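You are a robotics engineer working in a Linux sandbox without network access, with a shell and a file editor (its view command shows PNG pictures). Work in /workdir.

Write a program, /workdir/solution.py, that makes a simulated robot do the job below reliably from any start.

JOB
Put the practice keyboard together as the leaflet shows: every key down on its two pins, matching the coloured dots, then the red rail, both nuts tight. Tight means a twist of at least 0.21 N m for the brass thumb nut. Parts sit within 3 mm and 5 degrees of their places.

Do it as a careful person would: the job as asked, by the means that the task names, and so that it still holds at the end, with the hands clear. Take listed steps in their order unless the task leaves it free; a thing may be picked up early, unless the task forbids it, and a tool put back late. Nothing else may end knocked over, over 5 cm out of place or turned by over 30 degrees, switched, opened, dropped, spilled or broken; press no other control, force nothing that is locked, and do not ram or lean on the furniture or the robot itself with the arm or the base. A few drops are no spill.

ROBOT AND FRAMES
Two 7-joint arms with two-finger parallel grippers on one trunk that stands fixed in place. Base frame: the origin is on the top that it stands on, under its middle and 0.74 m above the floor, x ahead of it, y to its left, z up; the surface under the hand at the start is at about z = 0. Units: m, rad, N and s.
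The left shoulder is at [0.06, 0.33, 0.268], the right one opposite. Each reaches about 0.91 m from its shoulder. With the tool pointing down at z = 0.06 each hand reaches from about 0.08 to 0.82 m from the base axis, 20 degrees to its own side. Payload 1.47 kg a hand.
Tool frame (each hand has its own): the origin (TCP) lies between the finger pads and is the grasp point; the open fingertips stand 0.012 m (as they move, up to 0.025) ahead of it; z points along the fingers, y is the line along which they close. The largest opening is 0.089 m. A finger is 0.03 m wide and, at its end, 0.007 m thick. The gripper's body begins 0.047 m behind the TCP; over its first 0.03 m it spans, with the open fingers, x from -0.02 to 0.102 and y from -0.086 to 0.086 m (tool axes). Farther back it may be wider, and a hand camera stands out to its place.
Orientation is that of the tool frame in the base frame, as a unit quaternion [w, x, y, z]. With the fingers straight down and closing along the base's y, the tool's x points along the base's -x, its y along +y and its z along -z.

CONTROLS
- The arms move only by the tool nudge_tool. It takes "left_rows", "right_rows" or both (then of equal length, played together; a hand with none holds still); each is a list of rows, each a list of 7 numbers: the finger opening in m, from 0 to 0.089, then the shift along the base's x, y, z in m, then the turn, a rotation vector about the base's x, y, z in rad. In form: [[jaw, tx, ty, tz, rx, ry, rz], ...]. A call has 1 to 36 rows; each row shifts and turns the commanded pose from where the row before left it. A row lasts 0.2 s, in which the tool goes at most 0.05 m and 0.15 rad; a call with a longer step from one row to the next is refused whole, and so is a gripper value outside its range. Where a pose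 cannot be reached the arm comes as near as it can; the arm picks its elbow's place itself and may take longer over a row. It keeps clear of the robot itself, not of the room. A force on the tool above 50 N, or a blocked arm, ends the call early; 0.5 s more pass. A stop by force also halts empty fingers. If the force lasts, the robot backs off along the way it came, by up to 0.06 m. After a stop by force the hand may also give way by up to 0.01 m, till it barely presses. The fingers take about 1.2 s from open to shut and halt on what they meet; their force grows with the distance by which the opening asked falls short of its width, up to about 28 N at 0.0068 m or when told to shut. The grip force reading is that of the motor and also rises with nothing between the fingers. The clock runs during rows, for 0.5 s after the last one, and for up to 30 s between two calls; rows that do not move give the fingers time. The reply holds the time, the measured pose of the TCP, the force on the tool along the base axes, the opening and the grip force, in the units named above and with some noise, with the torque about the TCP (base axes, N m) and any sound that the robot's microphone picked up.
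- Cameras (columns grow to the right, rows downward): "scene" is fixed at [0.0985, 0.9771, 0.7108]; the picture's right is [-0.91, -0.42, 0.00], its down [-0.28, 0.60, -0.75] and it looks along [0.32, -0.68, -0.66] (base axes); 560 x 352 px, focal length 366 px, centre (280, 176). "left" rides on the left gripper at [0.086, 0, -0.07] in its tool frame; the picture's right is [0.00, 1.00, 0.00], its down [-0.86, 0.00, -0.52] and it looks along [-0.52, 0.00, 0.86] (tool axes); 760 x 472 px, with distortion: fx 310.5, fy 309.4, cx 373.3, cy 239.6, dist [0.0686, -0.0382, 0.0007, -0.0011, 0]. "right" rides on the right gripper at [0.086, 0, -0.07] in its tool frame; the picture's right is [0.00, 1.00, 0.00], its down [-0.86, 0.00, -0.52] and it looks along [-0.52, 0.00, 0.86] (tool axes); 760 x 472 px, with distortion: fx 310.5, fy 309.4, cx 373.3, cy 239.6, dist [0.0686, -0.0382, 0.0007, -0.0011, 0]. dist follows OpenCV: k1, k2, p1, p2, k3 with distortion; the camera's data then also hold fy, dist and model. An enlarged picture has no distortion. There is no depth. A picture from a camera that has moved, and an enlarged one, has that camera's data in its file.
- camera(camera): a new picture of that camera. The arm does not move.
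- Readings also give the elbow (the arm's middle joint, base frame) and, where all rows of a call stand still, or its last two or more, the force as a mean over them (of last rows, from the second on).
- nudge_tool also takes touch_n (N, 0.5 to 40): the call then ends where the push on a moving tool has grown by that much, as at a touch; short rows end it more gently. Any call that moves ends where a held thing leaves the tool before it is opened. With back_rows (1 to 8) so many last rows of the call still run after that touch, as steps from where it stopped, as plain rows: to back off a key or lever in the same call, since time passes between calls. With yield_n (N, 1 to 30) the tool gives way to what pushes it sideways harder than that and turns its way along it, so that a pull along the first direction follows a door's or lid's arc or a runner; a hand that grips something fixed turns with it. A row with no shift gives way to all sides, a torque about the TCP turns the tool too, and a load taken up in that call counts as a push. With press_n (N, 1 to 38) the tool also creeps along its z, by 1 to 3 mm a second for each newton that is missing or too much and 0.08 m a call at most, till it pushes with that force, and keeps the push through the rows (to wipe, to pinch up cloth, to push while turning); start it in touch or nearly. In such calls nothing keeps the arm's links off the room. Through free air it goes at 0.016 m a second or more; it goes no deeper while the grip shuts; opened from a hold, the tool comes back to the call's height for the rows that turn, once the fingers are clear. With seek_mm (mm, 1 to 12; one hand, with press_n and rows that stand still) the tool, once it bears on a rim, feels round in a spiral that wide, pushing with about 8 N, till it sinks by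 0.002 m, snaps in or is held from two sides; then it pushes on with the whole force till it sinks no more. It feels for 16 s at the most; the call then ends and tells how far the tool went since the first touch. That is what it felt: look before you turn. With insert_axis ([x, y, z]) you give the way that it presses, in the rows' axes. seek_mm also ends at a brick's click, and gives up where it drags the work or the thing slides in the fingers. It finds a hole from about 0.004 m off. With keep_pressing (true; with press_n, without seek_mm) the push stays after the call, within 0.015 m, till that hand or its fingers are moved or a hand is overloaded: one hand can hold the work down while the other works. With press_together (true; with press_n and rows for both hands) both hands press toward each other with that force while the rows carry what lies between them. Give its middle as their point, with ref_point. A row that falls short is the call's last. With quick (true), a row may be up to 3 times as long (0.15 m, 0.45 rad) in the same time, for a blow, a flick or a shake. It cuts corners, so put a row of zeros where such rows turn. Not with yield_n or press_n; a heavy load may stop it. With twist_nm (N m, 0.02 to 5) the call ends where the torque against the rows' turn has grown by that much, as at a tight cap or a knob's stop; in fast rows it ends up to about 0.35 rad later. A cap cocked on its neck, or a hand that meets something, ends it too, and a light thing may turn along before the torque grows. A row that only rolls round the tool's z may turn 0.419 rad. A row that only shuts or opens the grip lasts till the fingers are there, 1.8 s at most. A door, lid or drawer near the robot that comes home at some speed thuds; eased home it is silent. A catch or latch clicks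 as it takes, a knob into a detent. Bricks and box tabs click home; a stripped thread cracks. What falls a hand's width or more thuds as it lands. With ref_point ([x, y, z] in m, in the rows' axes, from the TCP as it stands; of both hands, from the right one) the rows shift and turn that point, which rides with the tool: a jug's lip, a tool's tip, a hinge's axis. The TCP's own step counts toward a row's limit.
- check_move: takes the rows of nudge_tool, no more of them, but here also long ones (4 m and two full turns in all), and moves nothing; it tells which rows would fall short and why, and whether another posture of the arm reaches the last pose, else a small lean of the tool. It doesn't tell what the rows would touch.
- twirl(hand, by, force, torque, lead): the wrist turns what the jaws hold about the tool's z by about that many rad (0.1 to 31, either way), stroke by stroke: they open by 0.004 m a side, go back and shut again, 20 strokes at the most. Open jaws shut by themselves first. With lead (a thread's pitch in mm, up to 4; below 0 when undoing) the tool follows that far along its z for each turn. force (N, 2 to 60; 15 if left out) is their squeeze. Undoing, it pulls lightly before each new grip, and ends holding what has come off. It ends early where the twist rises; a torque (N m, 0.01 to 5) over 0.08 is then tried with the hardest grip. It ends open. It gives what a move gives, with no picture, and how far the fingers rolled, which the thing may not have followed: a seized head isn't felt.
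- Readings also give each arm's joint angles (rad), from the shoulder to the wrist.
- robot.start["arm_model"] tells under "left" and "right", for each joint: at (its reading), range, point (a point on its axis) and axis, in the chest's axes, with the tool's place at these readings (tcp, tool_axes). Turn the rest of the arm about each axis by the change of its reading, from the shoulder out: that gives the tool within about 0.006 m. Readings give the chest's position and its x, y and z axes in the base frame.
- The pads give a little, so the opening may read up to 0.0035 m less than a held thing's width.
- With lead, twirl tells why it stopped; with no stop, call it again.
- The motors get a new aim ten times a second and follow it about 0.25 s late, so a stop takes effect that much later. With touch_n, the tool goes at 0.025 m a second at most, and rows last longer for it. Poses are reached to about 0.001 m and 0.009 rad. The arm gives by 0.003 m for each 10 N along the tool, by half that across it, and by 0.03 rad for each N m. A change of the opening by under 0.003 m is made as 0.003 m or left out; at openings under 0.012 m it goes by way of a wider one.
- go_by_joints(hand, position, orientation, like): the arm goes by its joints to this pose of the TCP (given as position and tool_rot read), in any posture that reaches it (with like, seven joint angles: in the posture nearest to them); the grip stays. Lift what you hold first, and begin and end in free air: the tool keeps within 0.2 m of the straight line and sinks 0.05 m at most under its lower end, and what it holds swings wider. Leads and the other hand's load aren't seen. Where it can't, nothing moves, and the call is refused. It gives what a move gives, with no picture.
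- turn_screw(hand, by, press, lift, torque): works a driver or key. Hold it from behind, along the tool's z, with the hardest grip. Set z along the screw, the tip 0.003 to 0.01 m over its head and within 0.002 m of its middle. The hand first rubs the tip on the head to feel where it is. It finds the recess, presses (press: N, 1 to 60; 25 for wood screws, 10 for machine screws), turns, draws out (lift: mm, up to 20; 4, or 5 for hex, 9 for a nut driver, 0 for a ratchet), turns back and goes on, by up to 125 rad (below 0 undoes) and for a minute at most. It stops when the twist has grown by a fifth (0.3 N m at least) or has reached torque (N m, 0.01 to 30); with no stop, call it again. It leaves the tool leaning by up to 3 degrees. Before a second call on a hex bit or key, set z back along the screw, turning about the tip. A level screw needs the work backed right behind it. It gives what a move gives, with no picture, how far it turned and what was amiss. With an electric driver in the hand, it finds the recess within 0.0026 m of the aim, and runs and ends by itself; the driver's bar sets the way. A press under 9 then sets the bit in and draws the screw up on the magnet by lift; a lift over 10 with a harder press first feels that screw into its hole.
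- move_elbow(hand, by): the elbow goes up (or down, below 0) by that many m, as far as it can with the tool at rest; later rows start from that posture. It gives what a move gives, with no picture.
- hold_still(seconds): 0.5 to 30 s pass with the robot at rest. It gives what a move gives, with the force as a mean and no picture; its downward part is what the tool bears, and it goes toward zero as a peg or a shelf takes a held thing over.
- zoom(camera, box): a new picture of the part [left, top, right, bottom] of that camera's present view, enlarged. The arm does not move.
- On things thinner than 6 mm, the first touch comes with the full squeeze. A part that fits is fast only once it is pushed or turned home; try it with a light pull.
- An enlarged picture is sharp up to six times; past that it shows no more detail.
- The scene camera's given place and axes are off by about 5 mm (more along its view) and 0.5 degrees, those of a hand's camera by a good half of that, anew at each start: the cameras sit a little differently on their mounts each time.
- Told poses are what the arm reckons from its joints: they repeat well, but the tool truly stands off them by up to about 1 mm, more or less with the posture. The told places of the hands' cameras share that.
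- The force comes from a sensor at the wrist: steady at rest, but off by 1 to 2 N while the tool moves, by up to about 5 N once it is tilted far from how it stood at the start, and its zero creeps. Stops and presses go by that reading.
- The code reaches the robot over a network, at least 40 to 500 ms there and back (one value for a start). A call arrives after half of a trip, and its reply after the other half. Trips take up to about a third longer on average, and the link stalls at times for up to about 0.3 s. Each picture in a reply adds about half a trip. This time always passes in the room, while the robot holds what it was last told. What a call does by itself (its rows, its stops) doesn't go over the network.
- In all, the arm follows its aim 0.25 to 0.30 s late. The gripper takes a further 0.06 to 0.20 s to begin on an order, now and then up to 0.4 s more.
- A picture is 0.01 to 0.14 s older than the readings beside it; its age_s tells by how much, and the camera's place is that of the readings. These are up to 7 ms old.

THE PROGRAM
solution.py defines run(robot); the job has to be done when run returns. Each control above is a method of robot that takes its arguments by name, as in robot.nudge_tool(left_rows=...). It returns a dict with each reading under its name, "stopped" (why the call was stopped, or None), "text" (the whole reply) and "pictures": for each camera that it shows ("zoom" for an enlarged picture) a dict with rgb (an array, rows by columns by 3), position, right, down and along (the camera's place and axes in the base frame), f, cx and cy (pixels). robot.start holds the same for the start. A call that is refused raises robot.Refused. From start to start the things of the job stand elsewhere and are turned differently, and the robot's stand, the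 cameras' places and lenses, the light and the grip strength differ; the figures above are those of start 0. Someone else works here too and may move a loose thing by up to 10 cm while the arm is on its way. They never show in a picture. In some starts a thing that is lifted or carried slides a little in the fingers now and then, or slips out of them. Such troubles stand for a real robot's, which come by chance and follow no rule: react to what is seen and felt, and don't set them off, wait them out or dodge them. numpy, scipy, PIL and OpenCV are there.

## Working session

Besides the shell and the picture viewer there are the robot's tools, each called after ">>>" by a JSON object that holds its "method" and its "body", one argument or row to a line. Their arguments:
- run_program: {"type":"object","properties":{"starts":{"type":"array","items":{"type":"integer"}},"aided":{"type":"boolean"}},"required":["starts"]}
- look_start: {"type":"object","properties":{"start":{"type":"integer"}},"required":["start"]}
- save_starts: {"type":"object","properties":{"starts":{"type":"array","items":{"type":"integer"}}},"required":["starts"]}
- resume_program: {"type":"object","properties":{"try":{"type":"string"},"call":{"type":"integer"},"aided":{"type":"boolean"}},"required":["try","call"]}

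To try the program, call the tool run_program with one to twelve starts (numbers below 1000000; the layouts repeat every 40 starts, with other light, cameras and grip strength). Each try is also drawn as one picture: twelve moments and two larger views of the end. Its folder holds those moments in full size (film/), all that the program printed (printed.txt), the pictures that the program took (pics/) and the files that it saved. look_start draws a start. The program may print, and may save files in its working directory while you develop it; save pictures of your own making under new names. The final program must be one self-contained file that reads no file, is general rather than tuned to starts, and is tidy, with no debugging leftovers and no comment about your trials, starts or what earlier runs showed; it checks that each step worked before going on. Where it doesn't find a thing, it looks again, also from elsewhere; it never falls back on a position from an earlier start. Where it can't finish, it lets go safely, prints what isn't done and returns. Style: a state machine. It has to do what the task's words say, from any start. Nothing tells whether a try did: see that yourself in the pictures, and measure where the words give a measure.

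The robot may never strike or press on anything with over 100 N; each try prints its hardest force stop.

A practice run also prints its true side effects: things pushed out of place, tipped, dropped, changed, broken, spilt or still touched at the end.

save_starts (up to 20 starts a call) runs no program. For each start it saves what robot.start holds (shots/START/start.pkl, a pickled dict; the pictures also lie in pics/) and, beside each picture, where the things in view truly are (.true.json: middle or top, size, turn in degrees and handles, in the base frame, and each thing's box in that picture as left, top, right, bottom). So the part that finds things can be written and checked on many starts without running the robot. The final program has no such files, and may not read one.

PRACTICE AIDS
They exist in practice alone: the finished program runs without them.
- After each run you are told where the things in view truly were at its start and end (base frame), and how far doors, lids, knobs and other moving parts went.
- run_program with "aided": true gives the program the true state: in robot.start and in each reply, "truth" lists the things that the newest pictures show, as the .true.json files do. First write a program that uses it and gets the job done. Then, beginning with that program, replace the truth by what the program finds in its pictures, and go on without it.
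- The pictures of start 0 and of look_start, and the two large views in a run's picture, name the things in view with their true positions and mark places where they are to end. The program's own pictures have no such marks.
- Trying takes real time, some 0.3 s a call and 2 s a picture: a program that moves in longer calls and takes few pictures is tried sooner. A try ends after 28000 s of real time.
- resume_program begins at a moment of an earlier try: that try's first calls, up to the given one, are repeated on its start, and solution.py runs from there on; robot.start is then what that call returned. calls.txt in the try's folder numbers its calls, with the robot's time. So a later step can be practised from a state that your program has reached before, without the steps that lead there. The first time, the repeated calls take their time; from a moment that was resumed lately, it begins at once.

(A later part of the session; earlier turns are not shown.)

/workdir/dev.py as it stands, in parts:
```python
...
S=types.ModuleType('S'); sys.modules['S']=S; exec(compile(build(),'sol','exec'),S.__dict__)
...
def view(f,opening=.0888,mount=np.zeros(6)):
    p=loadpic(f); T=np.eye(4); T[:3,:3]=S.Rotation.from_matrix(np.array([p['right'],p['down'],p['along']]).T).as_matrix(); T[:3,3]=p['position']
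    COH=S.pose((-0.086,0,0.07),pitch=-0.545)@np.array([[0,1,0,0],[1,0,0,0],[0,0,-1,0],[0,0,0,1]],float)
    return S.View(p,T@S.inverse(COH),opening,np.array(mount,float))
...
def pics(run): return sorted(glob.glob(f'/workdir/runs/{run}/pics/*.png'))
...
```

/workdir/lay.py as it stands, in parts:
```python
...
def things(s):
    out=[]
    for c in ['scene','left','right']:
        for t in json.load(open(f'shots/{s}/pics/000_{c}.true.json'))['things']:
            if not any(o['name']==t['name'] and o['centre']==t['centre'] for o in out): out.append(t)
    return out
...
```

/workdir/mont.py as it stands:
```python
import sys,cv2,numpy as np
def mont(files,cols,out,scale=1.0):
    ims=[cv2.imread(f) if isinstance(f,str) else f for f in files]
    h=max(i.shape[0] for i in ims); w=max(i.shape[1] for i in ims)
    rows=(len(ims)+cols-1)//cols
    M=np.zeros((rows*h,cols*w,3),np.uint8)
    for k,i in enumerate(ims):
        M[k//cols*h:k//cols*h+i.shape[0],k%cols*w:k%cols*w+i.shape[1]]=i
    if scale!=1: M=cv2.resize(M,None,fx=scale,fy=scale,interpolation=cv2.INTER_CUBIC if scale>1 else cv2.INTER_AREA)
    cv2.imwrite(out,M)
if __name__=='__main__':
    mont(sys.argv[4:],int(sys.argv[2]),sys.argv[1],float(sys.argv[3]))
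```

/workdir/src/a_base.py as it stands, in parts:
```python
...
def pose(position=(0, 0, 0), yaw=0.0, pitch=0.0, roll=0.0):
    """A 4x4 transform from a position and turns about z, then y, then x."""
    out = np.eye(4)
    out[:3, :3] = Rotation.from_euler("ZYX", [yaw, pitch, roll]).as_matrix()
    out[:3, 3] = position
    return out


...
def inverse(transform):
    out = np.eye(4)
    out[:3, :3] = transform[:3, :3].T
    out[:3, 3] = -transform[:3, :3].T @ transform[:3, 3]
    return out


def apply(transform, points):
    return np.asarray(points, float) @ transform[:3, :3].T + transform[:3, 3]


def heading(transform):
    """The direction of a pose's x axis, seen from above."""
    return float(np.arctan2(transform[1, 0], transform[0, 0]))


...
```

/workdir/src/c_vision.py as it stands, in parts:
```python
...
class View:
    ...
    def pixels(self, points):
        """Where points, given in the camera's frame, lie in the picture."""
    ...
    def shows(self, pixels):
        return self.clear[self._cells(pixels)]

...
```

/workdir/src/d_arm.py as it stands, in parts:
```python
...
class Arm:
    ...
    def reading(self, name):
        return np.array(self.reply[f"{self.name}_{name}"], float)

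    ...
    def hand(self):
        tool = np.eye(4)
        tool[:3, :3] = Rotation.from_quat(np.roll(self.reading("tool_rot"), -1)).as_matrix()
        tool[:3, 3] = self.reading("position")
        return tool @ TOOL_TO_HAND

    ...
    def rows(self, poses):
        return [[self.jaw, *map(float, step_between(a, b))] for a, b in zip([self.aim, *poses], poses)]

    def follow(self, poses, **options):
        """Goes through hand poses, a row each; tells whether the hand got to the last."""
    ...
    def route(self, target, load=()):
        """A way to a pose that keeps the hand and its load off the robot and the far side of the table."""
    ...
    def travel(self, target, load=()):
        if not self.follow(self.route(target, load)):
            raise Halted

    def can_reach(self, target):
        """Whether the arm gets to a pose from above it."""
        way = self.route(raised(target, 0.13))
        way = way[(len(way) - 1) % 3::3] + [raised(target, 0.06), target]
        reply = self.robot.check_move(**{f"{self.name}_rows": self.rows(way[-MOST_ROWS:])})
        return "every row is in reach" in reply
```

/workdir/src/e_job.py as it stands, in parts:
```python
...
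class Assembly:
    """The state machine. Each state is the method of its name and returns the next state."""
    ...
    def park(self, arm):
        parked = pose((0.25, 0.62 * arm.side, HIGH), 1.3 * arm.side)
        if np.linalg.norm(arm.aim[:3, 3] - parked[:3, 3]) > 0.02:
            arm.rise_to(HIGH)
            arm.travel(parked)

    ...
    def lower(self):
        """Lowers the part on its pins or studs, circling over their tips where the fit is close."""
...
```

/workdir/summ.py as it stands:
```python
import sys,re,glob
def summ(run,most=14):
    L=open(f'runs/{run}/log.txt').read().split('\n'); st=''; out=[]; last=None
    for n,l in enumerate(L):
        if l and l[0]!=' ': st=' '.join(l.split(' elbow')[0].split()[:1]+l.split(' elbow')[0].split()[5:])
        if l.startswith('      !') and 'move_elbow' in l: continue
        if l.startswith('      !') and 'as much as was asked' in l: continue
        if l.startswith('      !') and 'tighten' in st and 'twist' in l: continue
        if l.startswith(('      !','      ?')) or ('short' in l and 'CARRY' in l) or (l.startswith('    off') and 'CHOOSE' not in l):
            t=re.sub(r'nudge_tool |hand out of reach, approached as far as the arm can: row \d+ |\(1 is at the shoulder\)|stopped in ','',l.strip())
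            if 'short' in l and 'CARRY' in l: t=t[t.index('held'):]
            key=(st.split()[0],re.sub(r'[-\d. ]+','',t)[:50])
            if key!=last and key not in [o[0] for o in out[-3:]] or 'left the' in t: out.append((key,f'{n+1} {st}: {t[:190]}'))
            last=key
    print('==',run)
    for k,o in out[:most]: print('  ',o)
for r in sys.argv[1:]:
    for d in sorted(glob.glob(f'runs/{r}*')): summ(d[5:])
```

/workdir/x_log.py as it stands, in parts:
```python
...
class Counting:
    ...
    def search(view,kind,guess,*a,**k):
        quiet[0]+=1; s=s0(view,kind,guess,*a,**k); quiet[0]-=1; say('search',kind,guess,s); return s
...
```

View /workdir/v/a.png

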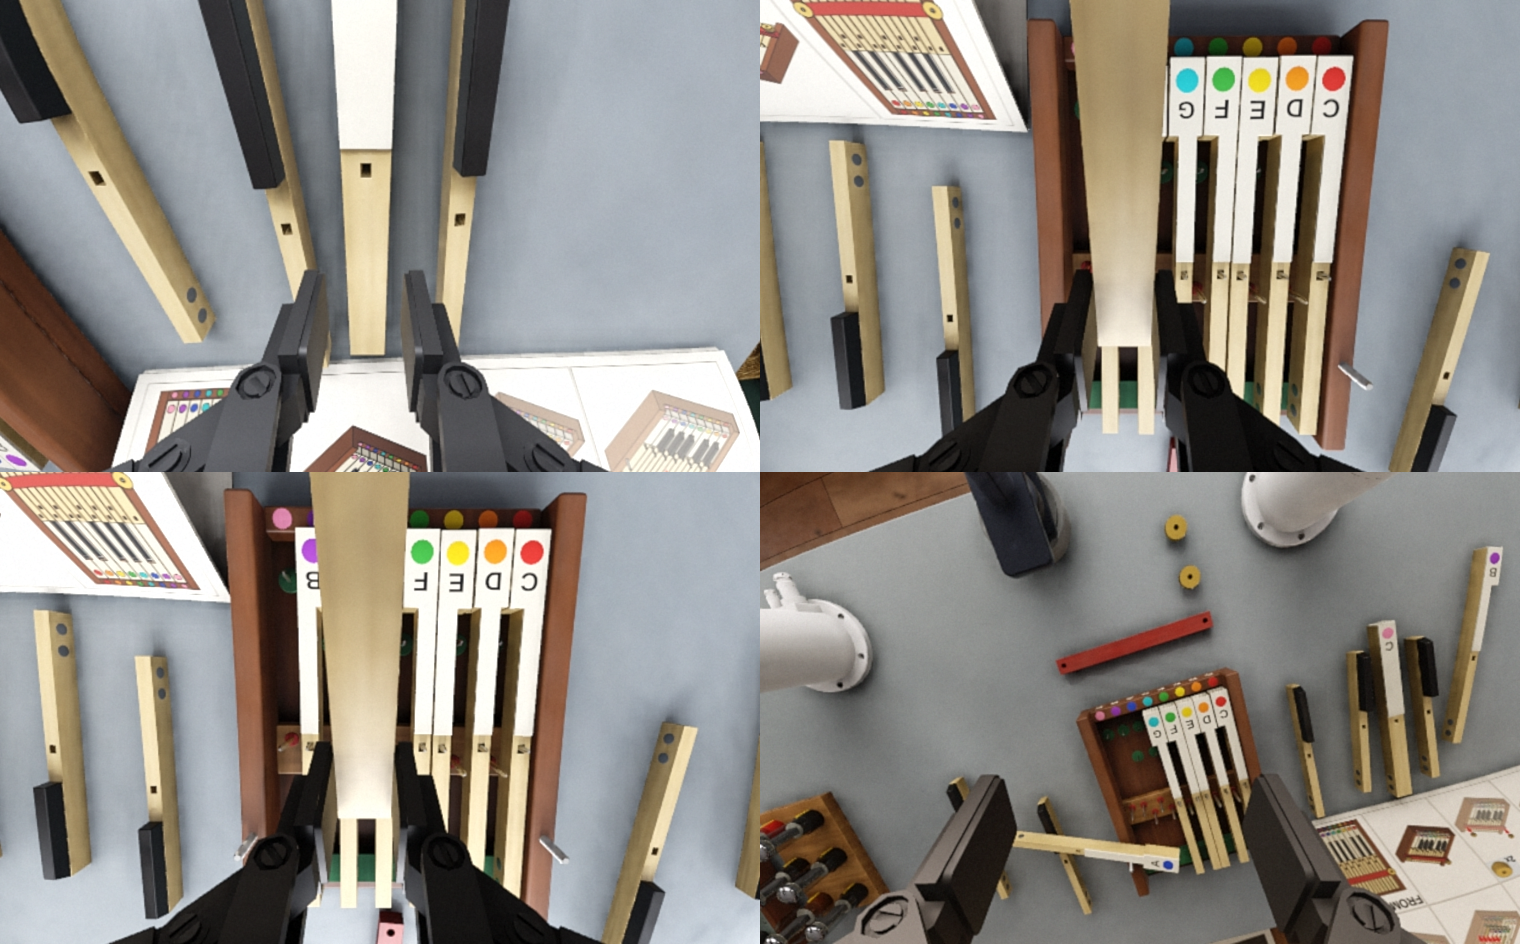

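```bash
cd /workdir
cat > x_post.py <<'EOF'

np.set_printoptions(suppress=True,linewidth=200,precision=2)
def run(robot):
    A=Assembly(robot); arm=A.arms[0]
    def show(w): print(w,arm.hand[:3,3],f'yaw {heading(arm.hand):.2f}',arm.reading('joint angles'),arm.reading('elbow'),[l[-70:] for l in arm.reply['text'].split('\n') if 'out of' in l])
    A.park(A.arms[1])
    show('start')
    for x,y,z,yaw in [(0.3,0.33,.37,.3),(0.25,0.1,.3,0),(0.45,0.1,.17,0),(0.45,0.45,.17,0),(0.45,0.45,.04+.1,0),(0.45,0.1,.17,0),(0.45,-0.1,.17,0),(0.3,0.1,.17,1.57),(0.45,0.1,.17,3.1),(0.45,-0.1,.17,3.1),(0.45,0.35,.17,0),(0.45,-0.1,.17,3.1),(0.45,0.35,.17,0),(0.2,0.1,.17,0),(0.45,0.1,.17,0),(0.25,0.62,.37,1.3)]:
        arm.follow(arm.route(pose((x,y,z),yaw))); show('go')
    for by in(-.1,-.1,.1):
        arm.reply=robot.move_elbow(hand='left',by=by); show(f'elbow {by}')
    print(arm.reply['text'][-300:])
EOF
python3 dev.py x_post.py
```

```text
(no output)
```

>>> {"method": "run_program", "body": {
  "starts": [6],
  "aided": true
}}

```text
start 6: the program ran to its end; ended at 72 s after 21 calls; force stops 0; side effects: none; picture: runs/026_start6/film.png
truly, at the start (base frame, m): key frame middle [0.477, 0.037, 0.042], turned -90.0 degrees; white c key middle [0.499, -0.215, 0.011], turned -94.0 degrees; white d key middle [0.371, 0.521, 0.011], turned -88.0 degrees; white e key middle [0.388, -0.11, 0.011], turned -89.0 degrees; white f key middle [0.497, -0.34, 0.011], turned -96.0 degrees; white g key middle [0.389, 0.193, 0.011], turned -90.0 degrees; white a key middle [0.116, 0.018, 0.011], turned -172.0 degrees; white b key middle [0.39, 0.451, 0.011], turned -90.0 degrees; white top c key middle [0.389, 0.365, 0.011], turned -92.0 degrees; black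 key middle [0.385, 0.245, 0.017], turned -81.0 degrees; black key middle [0.395, 0.321, 0.017], turned -93.0 degrees; black key middle [0.416, 0.408, 0.017], turned -90.0 degrees; black key middle [0.38, -0.148, 0.017], turned -89.0 degrees; black key middle [0.422, -0.279, 0.017], turned -93.0 degrees; key stop rail middle [0.184, 0.122, 0.007], turned -91.0 degrees; brass thumb nut middle [0.243, 0.237, 0.008], turned 171.0 degrees
truly, at the end (base frame, m): key frame middle [0.477, 0.037, 0.042], turned -90.0 degrees; white c key middle [0.499, -0.215, 0.011], turned -94.0 degrees; white d key middle [0.371, 0.521, 0.011], turned -88.0 degrees; white e key middle [0.388, -0.11, 0.011], turned -89.0 degrees; white f key middle [0.497, -0.34, 0.011], turned -96.0 degrees; white g key middle [0.389, 0.193, 0.011], turned -90.0 degrees; white a key middle [0.116, 0.018, 0.011], turned -172.0 degrees; white b key middle [0.39, 0.451, 0.011], turned -90.0 degrees; white top c key middle [0.389, 0.365, 0.011], turned -92.0 degrees; black key middle [0.385, 0.245, 0.017], turned -81.0 degrees; black key middle [0.395, 0.321, 0.017], turned -93.0 degrees; black key middle [0.416, 0.408, 0.017], turned -90.0 degrees; black key middle [0.38, -0.148, 0.017], turned -89.0 degrees; black key middle [0.422, -0.279, 0.017], turned -93.0 degrees; key stop rail middle [0.184, 0.122, 0.007], turned -91.0 degrees; brass thumb nut middle [0.243, 0.237, 0.008], turned 171.0 degrees
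start [0.38 0.26 0.31] yaw 0.00 [ 0.6  -0.54 -0.3   2.29 -0.16  1.37 -2.77] [-0.02  0.4   0.54] []
go [0.3  0.33 0.37] yaw 0.30 [ 0.45 -0.83 -0.25  2.28 -0.18  1.68 -2.58] [-0.1   0.42  0.5 ] []
go [0.25 0.1  0.3 ] yaw -0.00 [ 0.71 -0.63  0.13  2.39  0.07  1.38 -2.34] [-0.04  0.41  0.54] []
go [0.45 0.1  0.17] yaw -0.00 [ 0.57  0.01 -0.04  2.2   0.    0.93 -2.62] [0.11 0.3  0.56] []
go [0.45 0.45 0.17] yaw 0.00 [ 1.02 -0.43 -1.24  2.34 -0.48  1.01 -3.06] [0.05 0.45 0.54] []
go [0.45 0.45 0.14] yaw 0.00 [ 1.14 -0.46 -1.38  2.37 -0.57  0.95 -3.  ] [0.06 0.46 0.53] []
go [0.45 0.1  0.17] yaw 0.00 [ 1.56  0.03 -1.03  2.2   0.03  0.93 -2.63] [0.1  0.3  0.56] []
go [ 0.45 -0.1   0.17] yaw 0.00 [ 1.46  0.55 -0.78  1.64  0.41  1.13 -2.57] [0.12 0.15 0.5 ] []
go [0.3  0.1  0.17] yaw 1.57 [ 1.55 -0.54 -0.74  2.59 -0.42  1.01 -0.46] [0.09 0.45 0.54] []
go [0.45 0.1  0.17] yaw 3.10 [ 1.37  0.02 -0.84  2.2   0.02  0.92  0.48] [0.11 0.3  0.56] []
go [ 0.45 -0.1   0.17] yaw 3.10 [ 1.39  0.52 -0.69  1.64  0.36  1.12  0.56] [0.12 0.16 0.5 ] []
go [0.45 0.35 0.17] yaw -0.00 [ 1.27 -0.6  -1.22  2.38 -0.64  1.09 -2.69] [0.06 0.49 0.52] []
go [ 0.45 -0.1   0.17] yaw 3.10 [ 1.41  0.52 -0.71  1.65  0.37  1.11  0.56] [0.12 0.16 0.5 ] []
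go [0.45 0.35 0.17] yaw 0.00 [ 1.32 -0.66 -1.24  2.37 -0.7   1.13 -2.64] [0.07 0.5  0.51] []
go [0.2  0.1  0.17] yaw 0.00 [ 1.56 -0.74 -0.51  2.77 -0.38  1.08 -1.78] [0.08 0.5  0.52] []
go [0.45 0.1  0.17] yaw 0.00 [ 1.67  0.03 -1.15  2.2   0.03  0.93 -2.63] [0.1  0.3  0.56] []
go [0.25 0.62 0.37] yaw 1.30 [ 0.59 -1.02 -0.83  1.98 -0.73  1.9  -2.05] [-0.11  0.49  0.45] []
elbow -0.1 [0.25 0.62 0.37] yaw 1.30 [ 1.06 -1.43 -0.67  1.91 -1.    2.33 -1.71] [-0.05  0.59  0.35] []
elbow -0.1 [0.25 0.62 0.37] yaw 1.30 [ 1.57 -1.69 -0.31  1.83 -1.17  2.81 -1.38] [0.08 0.63 0.28] ['left hand out of reach, approached as far as the arm can: row 1']
elbow 0.1 [0.25 0.62 0.37] yaw 1.30 [ 0.93 -1.32 -0.73  1.93 -0.93  2.21 -1.8 ] [-0.08  0.57  0.38] []
rque: [0.0, 0.04, 0.02]
right_gripper_width: 0.0889
right_gripper_force: 0.0
right_joint angles: [0.183, -0.717, -0.761, 2.023, -0.475, 1.669, -2.332]
right_elbow: [-0.095, -0.3962, 0.5141]
chest position: [0.0001, 0.0001, 0.268]
chest axes: [[1.0, 0.0001, 0.0], [-0.0001, 1.0, 0.0], [0.0, 0.0, 1.0]]
```

```bash
cd /workdir && sed -n 196,238p runs/025_start4/log.txt | cut -c1-210; sed -n 183,190p runs/025_start0/log.txt | cut -c1-160;  sed -n 296,304p runs/025_start10/log.txt | cut -c1-160; sed -n 376,416p runs/025_start8/log.txt | cut -c1-160
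```

```text
    plan left cost 0.58 open 0.0192 grasp [38.1 0.0 37.0 | 0 0 0] 
grasp call 209 t 357.1 white key B left elbow z 0.4801
    p68 fit B [-0.2 0.1 -0.0 | -0 0 -1] sh 1.00 n 90 col 0.68
    F [-0.3 -0.1  0.7] [-0.01  0.21  0.02] w 0.012 held [0.0 0.0 0.0 | 0 0 0]  CARRY
carry call 214 t 368.1 white key B left elbow z 0.4368
    p69 search B [-0.4 1.5 0.1 | -0 1 0] sh 0.93 n 67 col 0.60
    p69 search dots [0.3 0.7 -0.3 | -0 -0 1] sh 0.91 n 90 col 0.01
    p69 fit frame [-0.0 0.1 -0.1 | -0 -0 1] sh 0.67 n 154 col 0.01
    F [-0.6  0.3  0. ] [-0.03 -0.12  0.01] w 0.012 held [-0.4 1.5 0.1 | -0 1 0]  LOWER
lower call 217 t 372.9 white key B left elbow z 0.4851
    p70 search B [-0.3 -0.4 -0.9 | 0 -2 -1] sh 0.90 n 67 col 0.63
    p71 search B [0.1 0.1 0.1 | -0 2 -0] sh 1.00 n 67 col 0.68
    F [-0.3  0.  -0.6] [ 0.01 -0.04 -0.01] w 0.012 held [-0.6 1.2 -0.7 | 0 0 -0] short 0.4 RELEASE
release call 221 t 377.5 white key B left elbow z 0.49
inspect call 223 t 380.8 white key B left elbow z 0.5028
    p72 search dots [-0.0 -0.2 0.0 | -0 -0 -2] sh 0.94 n 109 col 0.94
    p72 fit frame [-0.1 -0.1 -0.1 | -0 -0 -0] sh 0.65 n 167 col 0.94
    p72 fit B [1.1 -0.0 -0.4 | -0 2 0] sh 0.97 n 116 col 0.81
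    off [1.09 0.08 0.6 ] CHOOSE
choose call 226 t 383.2 white key B left elbow z 0.5131
    plan right cost 1.81 open 0.0293 grasp [65.0 0.0 36.9 | 0 0 0] SHIFT
locate call 244 t 391.1 white key top C right elbow z 0.554
      ! 245 nudge_tool stopped in row 31 (right hand): the arm was blocked (arm near the robot's body) [] [0.18 0.27 0.17]
    p73 detect top C 
      ! 247 nudge_tool  ['right hand out of reach, approached as far as the arm can: row 5 (row 5: the arm is stretched; short by 0.03 m and 0.035 rad)'] [0.31 0.27 0.33]
    p74 detect top C 
    plan right cost 1.81 open 0.0293 grasp [65.0 0.0 36.9 | 0 0 0] SHIFT
choose call 248 t 401.0 white key top C right elbow z 0.4101
    plan right cost 1.81 open 0.0293 grasp [65.0 0.0 36.9 | 0 0 0] SHIFT
survey call 248 t 401.0 white key top C right elbow z 0.4101
    rail 0.221 0.088 90 0.94 0.96 ; top C 0.173 0.345 -84 1.00 0.97 ; nut 0.166 0.185 0 1.00 0.76 ; black 0.414 0.312 1 0.98 0.98 ; black 0.406 0.433 0 0.97 0.98 ; black 0.364 0.545 -180 1.00 0.98 ; black 0.134
calibrate call 267 t 442.6 white key top C right elbow z 0.5611
choose call 267 t 442.6 white key top C right elbow z 0.5611
    plan right cost 1.88 open 0.0293 grasp [95.0 0.0 36.9 | 0 0 0] SHIFT
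locate call 283 t 442.6 white key top C right elbow z 0.5611
      ! 284 nudge_tool  ['right hand out of reach, approached as far as the arm can: row 34 (row 34: the arm would meet the other arm; short by 0.027 m and 0.0 rad)'] [0.22 0.24 0.18]
    p83 detect top C 
      ! 286 nudge_tool  ['right hand out of reach, approached as far as the arm can: row 1 (row 1: the arm would meet the other arm; short by 0.045 m and 0.07 rad)'] [0.22 0.24 0.18]
    p84 detect top C 
    plan right cost 1.88 open 0.0293 grasp [95.0 0.0 36.9 | 0 0 0] SHIFT
choose call 287 t 453.4 white key top C right elbow z 0.522
    plan right cost 1.88 open 0.0293 grasp [95.0 0.0 36.9 | 0 0 0] SHIFT
survey call 287 t 453.4 white key top C right elbow z 0.522
    p63 fit frame [0.0 -0.1 -0.0 | 0 -0 -1] sh 0.74 n 158 col 0.01
    F [-0.4  0.5 -0.2] [-0.09 -0.11  0.03] w 0.012 held [-0.4 -0.8 -0.5 | 0 2 2]  LOWER
lower call 194 t 348.1 white key B left elbow z 0.5029
    p64 search B [0.2 -0.2 -1.1 | 0 -4 0] sh 0.90 n 68 col 0.68
      ! 197 nudge_tool stopped in row 8 (left hand): the force on the tool changed by as much as was asked [] [0.46 0.03 0.08]
    p65 search B [0.4 0.2 -0.7 | -0 -5 2] sh 0.94 n 70 col 0.68
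    F [-0.1  0.6 -0.5] [-0.09 -0.04  0.  ] w 0.012 held [0.3 -0.8 -2.3 | 0 -8 5] short 6.4 CARRY
carry call 199 t 354.7 white key B left elbow z 0.516
    p93 search black [0.0 -0.7 0.5 | -0 1 -1] sh 0.93 n 67 col 0.69
    p93 search dots [0.3 0.6 -0.1 | -0 -0 -3] sh 0.91 n 89 col 0.02
    p93 fit frame [0.0 -0.3 -0.0 | -0 -0 -2] sh 0.80 n 100 col 0.02
    F [ 0.3  0.2 -0.6] [-0.05  0.    0.04] w 0.0116 held [0.0 -0.7 0.5 | -0 1 -1]  LOWER
lower call 296 t 503.3 black key 4 right elbow z 0.3169
    p94 search black [-1.8 -0.1 -1.6 | 0 4 3] sh 0.95 n 64 col 0.97
      ! 299 nudge_tool stopped in row 7 (right hand): the force on the tool changed by as much as was asked [] [ 0.46 -0.09  0.09]
    p95 search black [0.6 -0.2 -0.7 | 0 -5 0] sh 1.00 n 65 col 0.98
    F [ 0.   0.3 -0.7] [-0.04  0.   -0.01] w 0.0116 held [-1.2 -1.0 -1.8 | 0 -0 1] short 6.8 CARRY
    F [ 0.5 -0.4 -0.4] [ 0.07  0.08 -0.01] w 0.0267 held [0.0 0.0 0.0 | 0 0 0]  CARRY
carry call 367 t 629.4 thumb nut 1 right elbow z 0.5641
    p114 search nut [0.3 0.7 -0.6 | -0 1 -0] sh 0.91 n 33 col 0.97
    p114 search dots [0.2 0.2 -0.0 | 0 -0 4] sh 0.92 n 78 col 0.47
    p114 fit frame [-0.0 0.1 -0.0 | -0 -0 0] sh 0.91 n 79 col 0.47
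    F [ 0.1 -0.6 -0.8] [ 0.1   0.04 -0.01] w 0.0267 held [0.3 0.7 -0.6 | -0 1 -0]  LOWER
lower call 370 t 633.1 thumb nut 1 right elbow z 0.53
    p115 search nut [0.1 -0.3 0.2 | 0 3 -0] sh 0.94 n 32 col 0.97
      ! 373 nudge_tool stopped in row 4 (right hand): the force on the tool changed by as much as was asked [] [ 0.5  -0.01  0.11]
    p116 search nut [0.2 0.0 -0.0 | 0 -7 0] sh 0.94 n 33 col 0.97
    F [ 0.5 -0.3 -1.2] [ 0.05  0.09 -0.01] w 0.0267 held [0.6 0.4 -0.4 | -0 -2 -0] short 6.2 CARRY
carry call 375 t 638.6 thumb nut 1 right elbow z 0.493
    p117 search nut [0.3 0.5 -0.2 | -0 -6 -0] sh 0.82 n 33 col 0.97
    p117 search dots [0.2 0.1 0.0 | -0 0 -0] sh 0.92 n 65 col 0.33
    p117 fit frame [0.0 -0.0 0.0 | -0 0 -0] sh 0.92 n 65 col 0.33
    F [ 0.6 -0.5 -1.1] [0.12 0.1  0.02] w 0.0267 held [0.9 0.9 -0.6 | -0 -8 -0]  LOWER
lower call 378 t 641.9 thumb nut 1 right elbow z 0.5182
    p118 search nut [-0.6 -0.4 0.2 | 0 5 -0] sh 0.94 n 32 col 0.97
      ! 381 nudge_tool stopped in row 22 (right hand): the force on the tool changed by as much as was asked [] [ 0.5  -0.01  0.11]
    p119 search nut [0.3 0.0 0.1 | 0 -8 0] sh 1.00 n 32 col 0.97
    F [ 0.6 -0.5 -1.3] [ 0.08  0.11 -0.01] w 0.0267 held [0.6 0.6 -0.3 | -0 -11 -0] short 5.4 CARRY
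carry call 383 t 650.8 thumb nut 1 right elbow z 0.4909
    p120 search nut [-0.9 0.1 -0.2 | -0 17 0] sh 0.88 n 32 col 0.97
    p120 search dots [-0.4 -0.3 -0.1 | -0 -0 -2] sh 0.92 n 91 col 0.66
    p120 fit frame [-0.0 -0.1 -0.0 | 0 -0 -1] sh 0.88 n 96 col 0.66
    F [ 0.6 -0.6 -1. ] [0.12 0.09 0.02] w 0.0267 held [-0.3 0.7 -0.6 | 0 6 -0]  LOWER
lower call 386 t 653.4 thumb nut 1 right elbow z 0.499
    p121 search nut [0.7 -0.2 0.4 | 0 -3 0] sh 0.97 n 32 col 0.97
      ! 389 nudge_tool stopped in row 24 (right hand): the force on the tool changed by as much as was asked [] [ 0.5  -0.01  0.11]
    p122 search nut [0.1 0.3 -0.3 | 0 0 -0] sh 0.94 n 33 col 0.97
    F [ 1.2 -1.3 -0.3] [ 0.03  0.08 -0.02] w 0.0267 held [0.5 0.8 -0.4 | 0 3 -0] short 0.2 TIGHTEN
tighten call 390 t 662.0 thumb nut 1 right elbow z 0.483
      ! 462 nudge_tool stopped in row 4 (right hand): the torque grew by the amount asked [] [ 0.5  -0.01  0.1 ]
      ! 466 nudge_tool stopped in row 5 (right hand): the torque grew by the amount asked [] [ 0.5  -0.01  0.1 ]
    F [ 2.4  2.7 -0.7] [ 0.05  0.06 -0.31] w 0.0264 held   RELEASE
release call 466 t 876.6 thumb nut 1 right elbow z 0.415
inspect call 468 t 879.5 thumb nut 1 right elbow z 0.429
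    p123 search dots [-0.0 0.1 0.1 | -0 0 -1] sh 0.98 n 104 col 0.94
    p123 fit frame [0.0 0.0 0.0 | -0 0 0] sh 0.98 n 104 col 0.94
    p123 fit nut [0.0 0.0 0.0 | 0 0 0] sh 0.00 n 0 col 0.00
    off [0. 0. 0.] INSPECT
```

```bash
cd /workdir && cat lay.py; cat > t10.py <<'EOF'
from lay import things
import numpy as np
for s in range(40):
    out=[]
    for t in things(s):
        n=t['name']
        if not any(k in n for k in('key','nut')) or 'frame' in n: continue
        c=np.array(t['centre'][:2]); a=np.radians(t['yaw']+(0 if 'rail' in n else 90)); d=np.array([np.cos(a),np.sin(a)])
        half=0 if 'nut' in n else 0.1 if 'rail' in n or 'black' in n else 0.11
        pts=c+np.linspace(-half,half,21)[:,None]*d
        for sh in((.06,.33),(.06,-.33)):
            r=np.linalg.norm(pts-sh,axis=1)
            if r.max()<0.235: out.append(f"{n.replace(' key','').replace('white ','').replace('brass thumb ','')} {c} yaw{np.degrees(a):.0f} r {r.min():.3f}-{r.max():.3f}")
    if out: print(s,' | '.join(out))
EOF
python3 t10.py
```

```text
import json,pickle,numpy as np,cv2
from mont import mont
def things(s):
    out=[]
    for c in ['scene','left','right']:
        for t in json.load(open(f'shots/{s}/pics/000_{c}.true.json'))['things']:
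            if not any(o['name']==t['name'] and o['centre']==t['centre'] for o in out): out.append(t)
    return out
if __name__=='__main__':
  ims=[]
  keys=set()
  for s in range(40):
    T=things(s)
    st=pickle.load(open(f'shots/{s}/start.pkl','rb'))
    im=np.full((330,560,3),255,np.uint8)
    P=lambda x,y:(int(280-y*400),int(300-x*400))
    for t in T:
        keys|=set(t.keys())
        a=np.radians(t['yaw']);R=np.array([[np.cos(a),-np.sin(a)],[np.sin(a),np.cos(a)]])
        sx,sy=t['size'][:2]
        pts=np.array([P(*(np.array(t['centre'][:2])+R@np.array([i*sx/2,j*sy/2]))) for i,j in [(-1,-1),(1,-1),(1,1),(-1,1)]])
        col=(0,0,0) if 'black' in t['name'] else (0,0,255) if 'rail' in t['name'] else (0,160,200) if 'nut' in t['name'] else (200,100,0)
        cv2.polylines(im,[pts],True,col,1)
        if 'key' in t['name'] and 'rail' not in t['name']:
            p=P(*(np.array(t['centre'][:2])+R@np.array([0,-sy/2])))
            cv2.circle(im,p,3,col,-1)
            if 'white' in t['name']: cv2.putText(im,t['name'][6:-4].replace('top c','C2'),(p[0]-4,p[1]+12),0,0.4,(0,0,0))
    for y in(.33,-.33): cv2.circle(im,P(.06,y),25,(128,128,128),1)
    cv2.putText(im,f'{s} n={len(T)}',(5,20),0,0.7,(0,0,0))
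    ims.append(im)
    fr=[t for t in T if t['name']=='key frame']
    print(s,len(T),fr[0]['centre'],fr[0]['yaw'],fr[0]['size'],st['pictures']['scene']['position'],st['left_position'],st['right_position'],[t['name'] for t in T if not any(w in t['name'] for w in['key','nut'])], set(t['tilt'] for t in T), st['chest position'])
  print(keys)
  mont(ims[:12],3,'v/a.png');mont(ims[12:24],3,'v/b.png');mont(ims[24:],4,'v/c.png')
0 nut [0.133 0.146] yaw-3 r 0.198-0.198
1 nut [0.057 0.177] yaw133 r 0.153-0.153
3 nut [0.059 0.223] yaw-37 r 0.107-0.107
4 top c [0.172 0.356] yaw-84 r 0.114-0.169 | nut [0.168 0.123] yaw171 r 0.233-0.233
5 nut [0.119 0.183] yaw-71 r 0.158-0.158
6 nut [0.243 0.237] yaw261 r 0.205-0.205
7 nut [ 0.183 -0.171] yaw-58 r 0.201-0.201
9 nut [0.161 0.255] yaw-76 r 0.126-0.126
14 nut [ 0.083 -0.145] yaw113 r 0.186-0.186
16 nut [0.224 0.282] yaw22 r 0.171-0.171
17 nut [ 0.16  -0.285] yaw53 r 0.110-0.110
19 key stop rail [ 0.134 -0.188] yaw138 r 0.155-0.209
20 nut [0.161 0.244] yaw75 r 0.133-0.133
21 nut [0.185 0.41 ] yaw259 r 0.148-0.148
22 nut [0.221 0.165] yaw253 r 0.231-0.231
24 nut [0.21  0.267] yaw191 r 0.163-0.163
25 nut [ 0.181 -0.389] yaw240 r 0.135-0.135
26 black [0.17  0.284] yaw-86 r 0.107-0.187 | nut [0.048 0.149] yaw78 r 0.181-0.181
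28 g [0.191 0.347] yaw-87 r 0.132-0.178 | nut [0.172 0.17 ] yaw148 r 0.195-0.195
29 key stop rail [0.151 0.265] yaw-88 r 0.089-0.190 | nut [0.101 0.19 ] yaw253 r 0.146-0.146
30 nut [0.184 0.255] yaw-84 r 0.145-0.145
31 nut [ 0.151 -0.13 ] yaw152 r 0.220-0.220
32 nut [0.114 0.195] yaw75 r 0.145-0.145
33 nut [0.104 0.152] yaw259 r 0.183-0.183
34 nut [0.188 0.201] yaw244 r 0.182-0.182
38 nut [0.129 0.24 ] yaw41 r 0.113-0.113
39 nut [0.121 0.123] yaw1 r 0.216-0.216
```

```bash
cd /workdir && cat > x_reach.py <<'EOF'

import re
np.set_printoptions(suppress=True,linewidth=200,precision=2)
def run(robot):
    A=Assembly(robot); L,R=A.arms; out=open('log.txt','w')
    def check(arm,target):
        way=arm.route(target@pose((0,0,0.12)))
        way=way[(len(way)-1)%3::3]+[target@pose((0,0,0.06)),target]
        r=robot.check_move(**{f"{arm.name}_rows":arm.rows(way[-36:])})
        t=r['text']
        if 'every row is in reach' in t: return 'ok'
        first=re.search(r'row (\d+)',t); k=len(way)-int(first.group(1)) if first else -1
        why='J'+''.join(re.findall(r'joint ([\d, ]+) at',t)[:1]).replace(' ','').replace(',','') if 'at its end' in t else 'B' if "robot's body" in t else 'O' if 'other arm' in t else 'S' if 'stretched' in t else 'F' if 'fold' in t else '?'
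        if why=='?' or why not in SEEN: SEEN.add(why); print(t[:420],file=out)
        return f'{why}/{k}'+('+' if 'another posture' in t and 'no other posture' not in t.lower() else '')
    SEEN=set(); rows=[]
    A.park(R); L.travel(pose((0.36,0.2,0.3),0.6))
    for bearing in(-1.5,-0.7,0.5):
        for rel in(np.pi,np.pi/2,-np.pi/2,0.3):
            for lean in(0,.25,.5,.75):
                res=[]
                for r in(.09,.11,.13,.15,.17,.19):
                    t=pose((*L.shoulder,0.03),bearing)@pose((r,0,0),0,lean)@pose(yaw=rel)
                    res.append(check(L,t))
                rows.append(f'b {bearing:4.1f} rel {rel:4.1f} lean {lean:4.2f} '+' '.join(f'{x:7s}' for x in res))
    A.park(L); R.travel(pose((0.36,-0.1,0.3),-0.3))
    for x,y in[(.059,.223),(.057,.177),(.119,.183),(.161,.255),(.129,.24),(.17,.28),(.21,.267),(.18,.33),(.1,.05),(.08,.1)]:
        rows.append(f'right {x} {y} '+' '.join(f'{check(R,pose((x,y,.03),yaw,p)):7s}' for yaw,p in[(0,0),(.8,0),(1.57,0),(1.57,-.4),(2.4,0),(2.4,-.4),(3.14,0),(3.14,-.4),(-2.3,0),(-1.57,0)]))
    print('\n'.join(rows),file=out)
EOF
python3 dev.py x_reach.py
```

```text
(no output)
```

>>> {"method": "run_program", "body": {
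  "starts": [6],
  "aided": true
}}

```text
start 6: the program ran to its end; ended at 101 s after 394 calls; force stops 0; side effects: none; picture: runs/027_start6/film.png
truly, at the start (base frame, m): key frame middle [0.477, 0.037, 0.042], turned -90.0 degrees; white c key middle [0.499, -0.215, 0.011], turned -94.0 degrees; white d key middle [0.371, 0.521, 0.011], turned -88.0 degrees; white e key middle [0.388, -0.11, 0.011], turned -89.0 degrees; white f key middle [0.497, -0.34, 0.011], turned -96.0 degrees; white g key middle [0.389, 0.193, 0.011], turned -90.0 degrees; white a key middle [0.116, 0.018, 0.011], turned -172.0 degrees; white b key middle [0.39, 0.451, 0.011], turned -90.0 degrees; white top c key middle [0.389, 0.365, 0.011], turned -92.0 degrees; black key middle [0.385, 0.245, 0.017], turned -81.0 degrees; black key middle [0.395, 0.321, 0.017], turned -93.0 degrees; black key middle [0.416, 0.408, 0.017], turned -90.0 degrees; black key middle [0.38, -0.148, 0.017], turned -89.0 degrees; black key middle [0.422, -0.279, 0.017], turned -93.0 degrees; key stop rail middle [0.184, 0.122, 0.007], turned -91.0 degrees; brass thumb nut middle [0.243, 0.237, 0.008], turned 171.0 degrees
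truly, at the end (base frame, m): key frame middle [0.477, 0.037, 0.042], turned -90.0 degrees; white c key middle [0.499, -0.215, 0.011], turned -94.0 degrees; white d key middle [0.371, 0.521, 0.011], turned -88.0 degrees; white e key middle [0.388, -0.11, 0.011], turned -89.0 degrees; white f key middle [0.497, -0.34, 0.011], turned -96.0 degrees; white g key middle [0.389, 0.193, 0.011], turned -90.0 degrees; white b key middle [0.39, 0.451, 0.011], turned -90.0 degrees; white top c key middle [0.389, 0.365, 0.011], turned -92.0 degrees; black key middle [0.385, 0.245, 0.017], turned -81.0 degrees; black key middle [0.395, 0.321, 0.017], turned -93.0 degrees; black key middle [0.416, 0.408, 0.017], turned -90.0 degrees; black key middle [0.38, -0.148, 0.017], turned -89.0 degrees; black key middle [0.422, -0.279, 0.017], turned -93.0 degrees; key stop rail middle [0.184, 0.122, 0.007], turned -91.0 degrees; brass thumb nut middle [0.243, 0.237, 0.008], turned 171.0 degrees; brass thumb nut middle [0.192, -0.166, 0.008], turned -82.0 degrees
```

```bash
cd /workdir && cat runs/027_start6/log.txt | cut -c1-420
```

```text
left hand would fall short: row 7, 8, 9 (row 7: the arm would meet the robot's body; short by 0.055 m and 0.0 rad; no clear posture reaches the last pose from here; it does with the tool turned by [0.349, 0.401, 0.0] rad about the base axes)
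left hand would fall short: row 7, 8 (row 7: joint 2, 4 at its end (1 is at the shoulder); short by 0.021 m and 0.0 rad; another posture of the arm reaches the last pose)
left hand would fall short: row 8 (row 8: joint 4 at its end (1 is at the shoulder); short by 0.011 m and 0.0 rad; another posture of the arm reaches the last pose)
right hand would fall short: row 4, 5, 6 (row 4: the arm would meet the other arm; short by 0.122 m and 0.07 rad; no clear posture reaches the last pose from here)
right hand would fall short: row 8, 9, 10, 11 (row 8: joint 1, 7 at its end (1 is at the shoulder); short by 0.028 m and 0.0 rad; no clear posture reaches the last pose from here; it does with the tool turned by [0.367, 0.367, 0.0] rad about the base axes)
right hand would fall short: row 9, 10 (row 9: joint 1 at its end (1 is at the shoulder); short by 0.038 m and 0.0 rad; another posture of the arm reaches the last pose)
b -1.5 rel  3.1 lean 0.00 B/2     B/2     J24/1+  J24/0+  J4/0+   B/0+   
b -1.5 rel  3.1 lean 0.25 B/0     B/0+    ok      ok      ok      ok     
b -1.5 rel  3.1 lean 0.50 ok      ok      ok      ok      ok      ok     
b -1.5 rel  3.1 lean 0.75 ok      ok      ok      ok      ok      B/2+   
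b -1.5 rel  1.6 lean 0.00 B/2     B/2     B/2     B/1     J24/0+  ok     
b -1.5 rel  1.6 lean 0.25 B/2     B/1     B/0     ok      ok      ok     
b -1.5 rel  1.6 lean 0.50 B/0     B/0     ok      ok      ok      ok     
b -1.5 rel  1.6 lean 0.75 B/0     B/0     ok      ok      B/2+    B/2+   
b -1.5 rel -1.6 lean 0.00 B/2     B/2     B/2     B/1     J24/0+  B/0+   
b -1.5 rel -1.6 lean 0.25 B/2     B/1     B/0     ok      ok      ok     
b -1.5 rel -1.6 lean 0.50 B/0     B/0     ok      ok      ok      ok     
b -1.5 rel -1.6 lean 0.75 B/0     B/0     ok      ok      ok      ok     
b -1.5 rel  0.3 lean 0.00 B/3     B/3     B/2     B/2     B/1     ok     
b -1.5 rel  0.3 lean 0.25 B/2     B/2     B/1     ok      ok      ok     
b -1.5 rel  0.3 lean 0.50 B/1     B/0     ok      ok      ok      ok     
b -1.5 rel  0.3 lean 0.75 B/0     ok      ok      ok      B/2+    B/2+   
b -0.7 rel  3.1 lean 0.00 B/2     B/2     J24/1+  J24/0+  J24/0+  ok     
b -0.7 rel  3.1 lean 0.25 B/0     B/0+    ok      ok      ok      ok     
b -0.7 rel  3.1 lean 0.50 ok      ok      ok      ok      ok      ok     
b -0.7 rel  3.1 lean 0.75 ok      ok      ok      ok      ok      ok     
b -0.7 rel  1.6 lean 0.00 B/2     B/2     B/2     B/1     J24/0+  ok     
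b -0.7 rel  1.6 lean 0.25 B/2     B/1     B/0     ok      ok      ok     
b -0.7 rel  1.6 lean 0.50 B/1     B/0     B/0     ok      ok      ok     
b -0.7 rel  1.6 lean 0.75 B/0     B/0     ok      ok      ok      ok     
b -0.7 rel -1.6 lean 0.00 B/2     B/2     B/2     B/1     J24/0+  ok     
b -0.7 rel -1.6 lean 0.25 B/2     B/1     B/0     ok      ok      ok     
b -0.7 rel -1.6 lean 0.50 B/1     B/0     B/0     ok      ok      ok     
b -0.7 rel -1.6 lean 0.75 B/0     B/0     ok      ok      ok      ok     
b -0.7 rel  0.3 lean 0.00 B/2     B/2     B/2     B/2     B/1+    ok     
b -0.7 rel  0.3 lean 0.25 B/2     B/1     B/1     ok      ok      ok     
b -0.7 rel  0.3 lean 0.50 B/0     B/0     ok      ok      ok      ok     
b -0.7 rel  0.3 lean 0.75 B/0     ok      ok      ok      ok      ok     
b  0.5 rel  3.1 lean 0.00 B/2     B/2     J24/1+  J24/0+  J24/0+  ok     
b  0.5 rel  3.1 lean 0.25 B/0     ok      ok      ok      ok      ok     
b  0.5 rel  3.1 lean 0.50 ok      ok      ok      ok      ok      ok     
b  0.5 rel  3.1 lean 0.75 ok      ok      ok      ok      ok      ok     
b  0.5 rel  1.6 lean 0.00 B/2     B/2     B/2     B/1     J24/0+  ok     
b  0.5 rel  1.6 lean 0.25 B/2     B/1     B/0     ok      ok      ok     
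b  0.5 rel  1.6 lean 0.50 B/1     B/0     B/0     ok      ok      ok     
b  0.5 rel  1.6 lean 0.75 B/0     B/0     ok      ok      ok      ok     
b  0.5 rel -1.6 lean 0.00 B/2     B/2     B/2     B/1     J24/0+  ok     
b  0.5 rel -1.6 lean 0.25 B/2     B/1     B/0     ok      ok      ok     
b  0.5 rel -1.6 lean 0.50 B/1     B/0     B/0     ok      ok      ok     
b  0.5 rel -1.6 lean 0.75 B/0     B/0     ok      ok      ok      ok     
b  0.5 rel  0.3 lean 0.00 B/2     B/2     B/2     B/2     B/1     ok     
b  0.5 rel  0.3 lean 0.25 B/2     B/1     B/1     B/0     ok      ok     
b  0.5 rel  0.3 lean 0.50 B/0     B/0     ok      ok      ok      ok     
b  0.5 rel  0.3 lean 0.75 B/0     ok      ok      ok      ok      ok     
right 0.059 0.223 O/2     O/2     J17/3   O/2+    O/2     O/2     O/2     O/2     O/2     O/2    
right 0.057 0.177 O/2     O/2     O/3     J1/1+   O/2     ok      O/2     ok      O/2     O/2    
right 0.119 0.183 O/2     O/2     O/2     J1/1+   O/2     ok      O/2     ok      O/2     O/2    
right 0.161 0.255 O/2     O/2     O/2     ok      O/2+    ok      O/2+    ok      O/2     O/2    
right 0.129 0.24 O/2     O/2     O/2     ok      O/2     ok      O/2     B/0     O/2     O/2    
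right 0.17 0.28 O/2     O/2     J1/3    B/0     O/1     ok      O/2     ok      O/2     O/2    
right 0.21 0.267 O/2+    ok      ok      ok      ok      ok      ok      ok      ok      ok     
right 0.18 0.33 O/2     O/2     J1/4    B/1     O/2     B/0     O/2     ok      B/1     O/2    
right 0.1 0.05 ok      ok      ok      B/0     ok      ok      ok      ok      ok      ok     
right 0.08 0.1 ok      B/0     J17/1+  ok      ok      ok      ok      ok      ok      O/2+   
```

```bash
cd /workdir
cat > t10.py <<'EOF'
from dev import *
ims=[]
for run,pt,rng in(('025_start2',(0.377,0.244,0.01),range(33,41)),('025_start7',(0.414,0.127,0.006),range(99,112)),('025_start9',(0.38,0.415,0.011),range(71,79))):
    P=pics(run); row=[]
    for i in rng:
        v=view(P[i]); c=S.apply(S.inverse(v.camera),pt); u=v.pixels(c)
        if 60<u[0]<700 and 50<u[1]<400 and v.shows(u): row.append((c[2],i,u))
    row=sorted(row,key=lambda r:r[0])[:2]; print(run,row); out=[]
    for d,i,u in row:
        im=cv2.copyMakeBorder(cv2.imread(P[i]),200,200,200,200,0); x,y=int(u[0])+200,int(u[1])+200
        out.append(cv2.resize(im[y-125:y+125,x-125:x+125],None,fx=2,fy=2,interpolation=cv2.INTER_CUBIC))
    ims.append(np.vstack(out+[out[0]*0]*(2-len(out))))
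cv2.imwrite('v/a.png',np.hstack(ims))
EOF
python3 t10.py; grep -h -A1 '^survey call 0' runs/025_start*/log.txt | grep -v '^survey\|^--' | tr ';' '\n' | awk '{k=($1=="top")?"w":($1=="black"||$1=="nut"||$1=="rail")?$1:"w"; n=NF; if($(NF-1)=="clutter") n=NF-2; if($(n-1)<0.9||$n<0.75) print k,$0}'; for s in runs/025_start*; do grep -A1 '^survey call 0' $s/log.txt | tail -1 | tr ';' '\n' | wc -l; done | xargs
```

```text
025_start2 [(np.float64(0.42512524162272014), 34, array([458.71927837, 128.69397255])), (np.float64(0.4282164909189871), 38, array([650.88095483, 127.48597935]))]
025_start7 [(np.float64(0.15999514674995358), 100, array([456.47803146, 196.01786345])), (np.float64(0.16861442835032892), 102, array([304.65521761, 227.33957826]))]
025_start9 [(np.float64(0.14143879702743184), 71, array([400.15602133, 143.40992421])), (np.float64(0.4127062540893358), 74, array([314.19215623,  91.10610034]))]
black  black 0.405 0.320 1 0.76 0.88 
black     black 0.357 0.347 -6 0.88 0.98 
black  black 0.298 0.266 175 0.83 0.92 
black     black 0.281 0.274 -179 0.89 0.98 
black  black 0.365 0.234 0 0.85 0.98 
nut  nut 0.696 0.967 -0 0.76 0.56 
nut  nut 0.167 0.182 0 1.00 0.64 
black  black 0.417 0.308 0 0.87 0.98 
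nut  nut 0.164 0.121 0 0.91 0.68 
black  black 0.618 -0.309 -179 0.70 0.98 
black  black 0.347 -0.324 -6 0.88 0.98 
rail  rail 0.130 0.119 76 0.89 0.96 
black  black 0.438 -0.256 -1 0.82 0.98 
16 17 16 15 15 17 17 16 16 16 16 16
```

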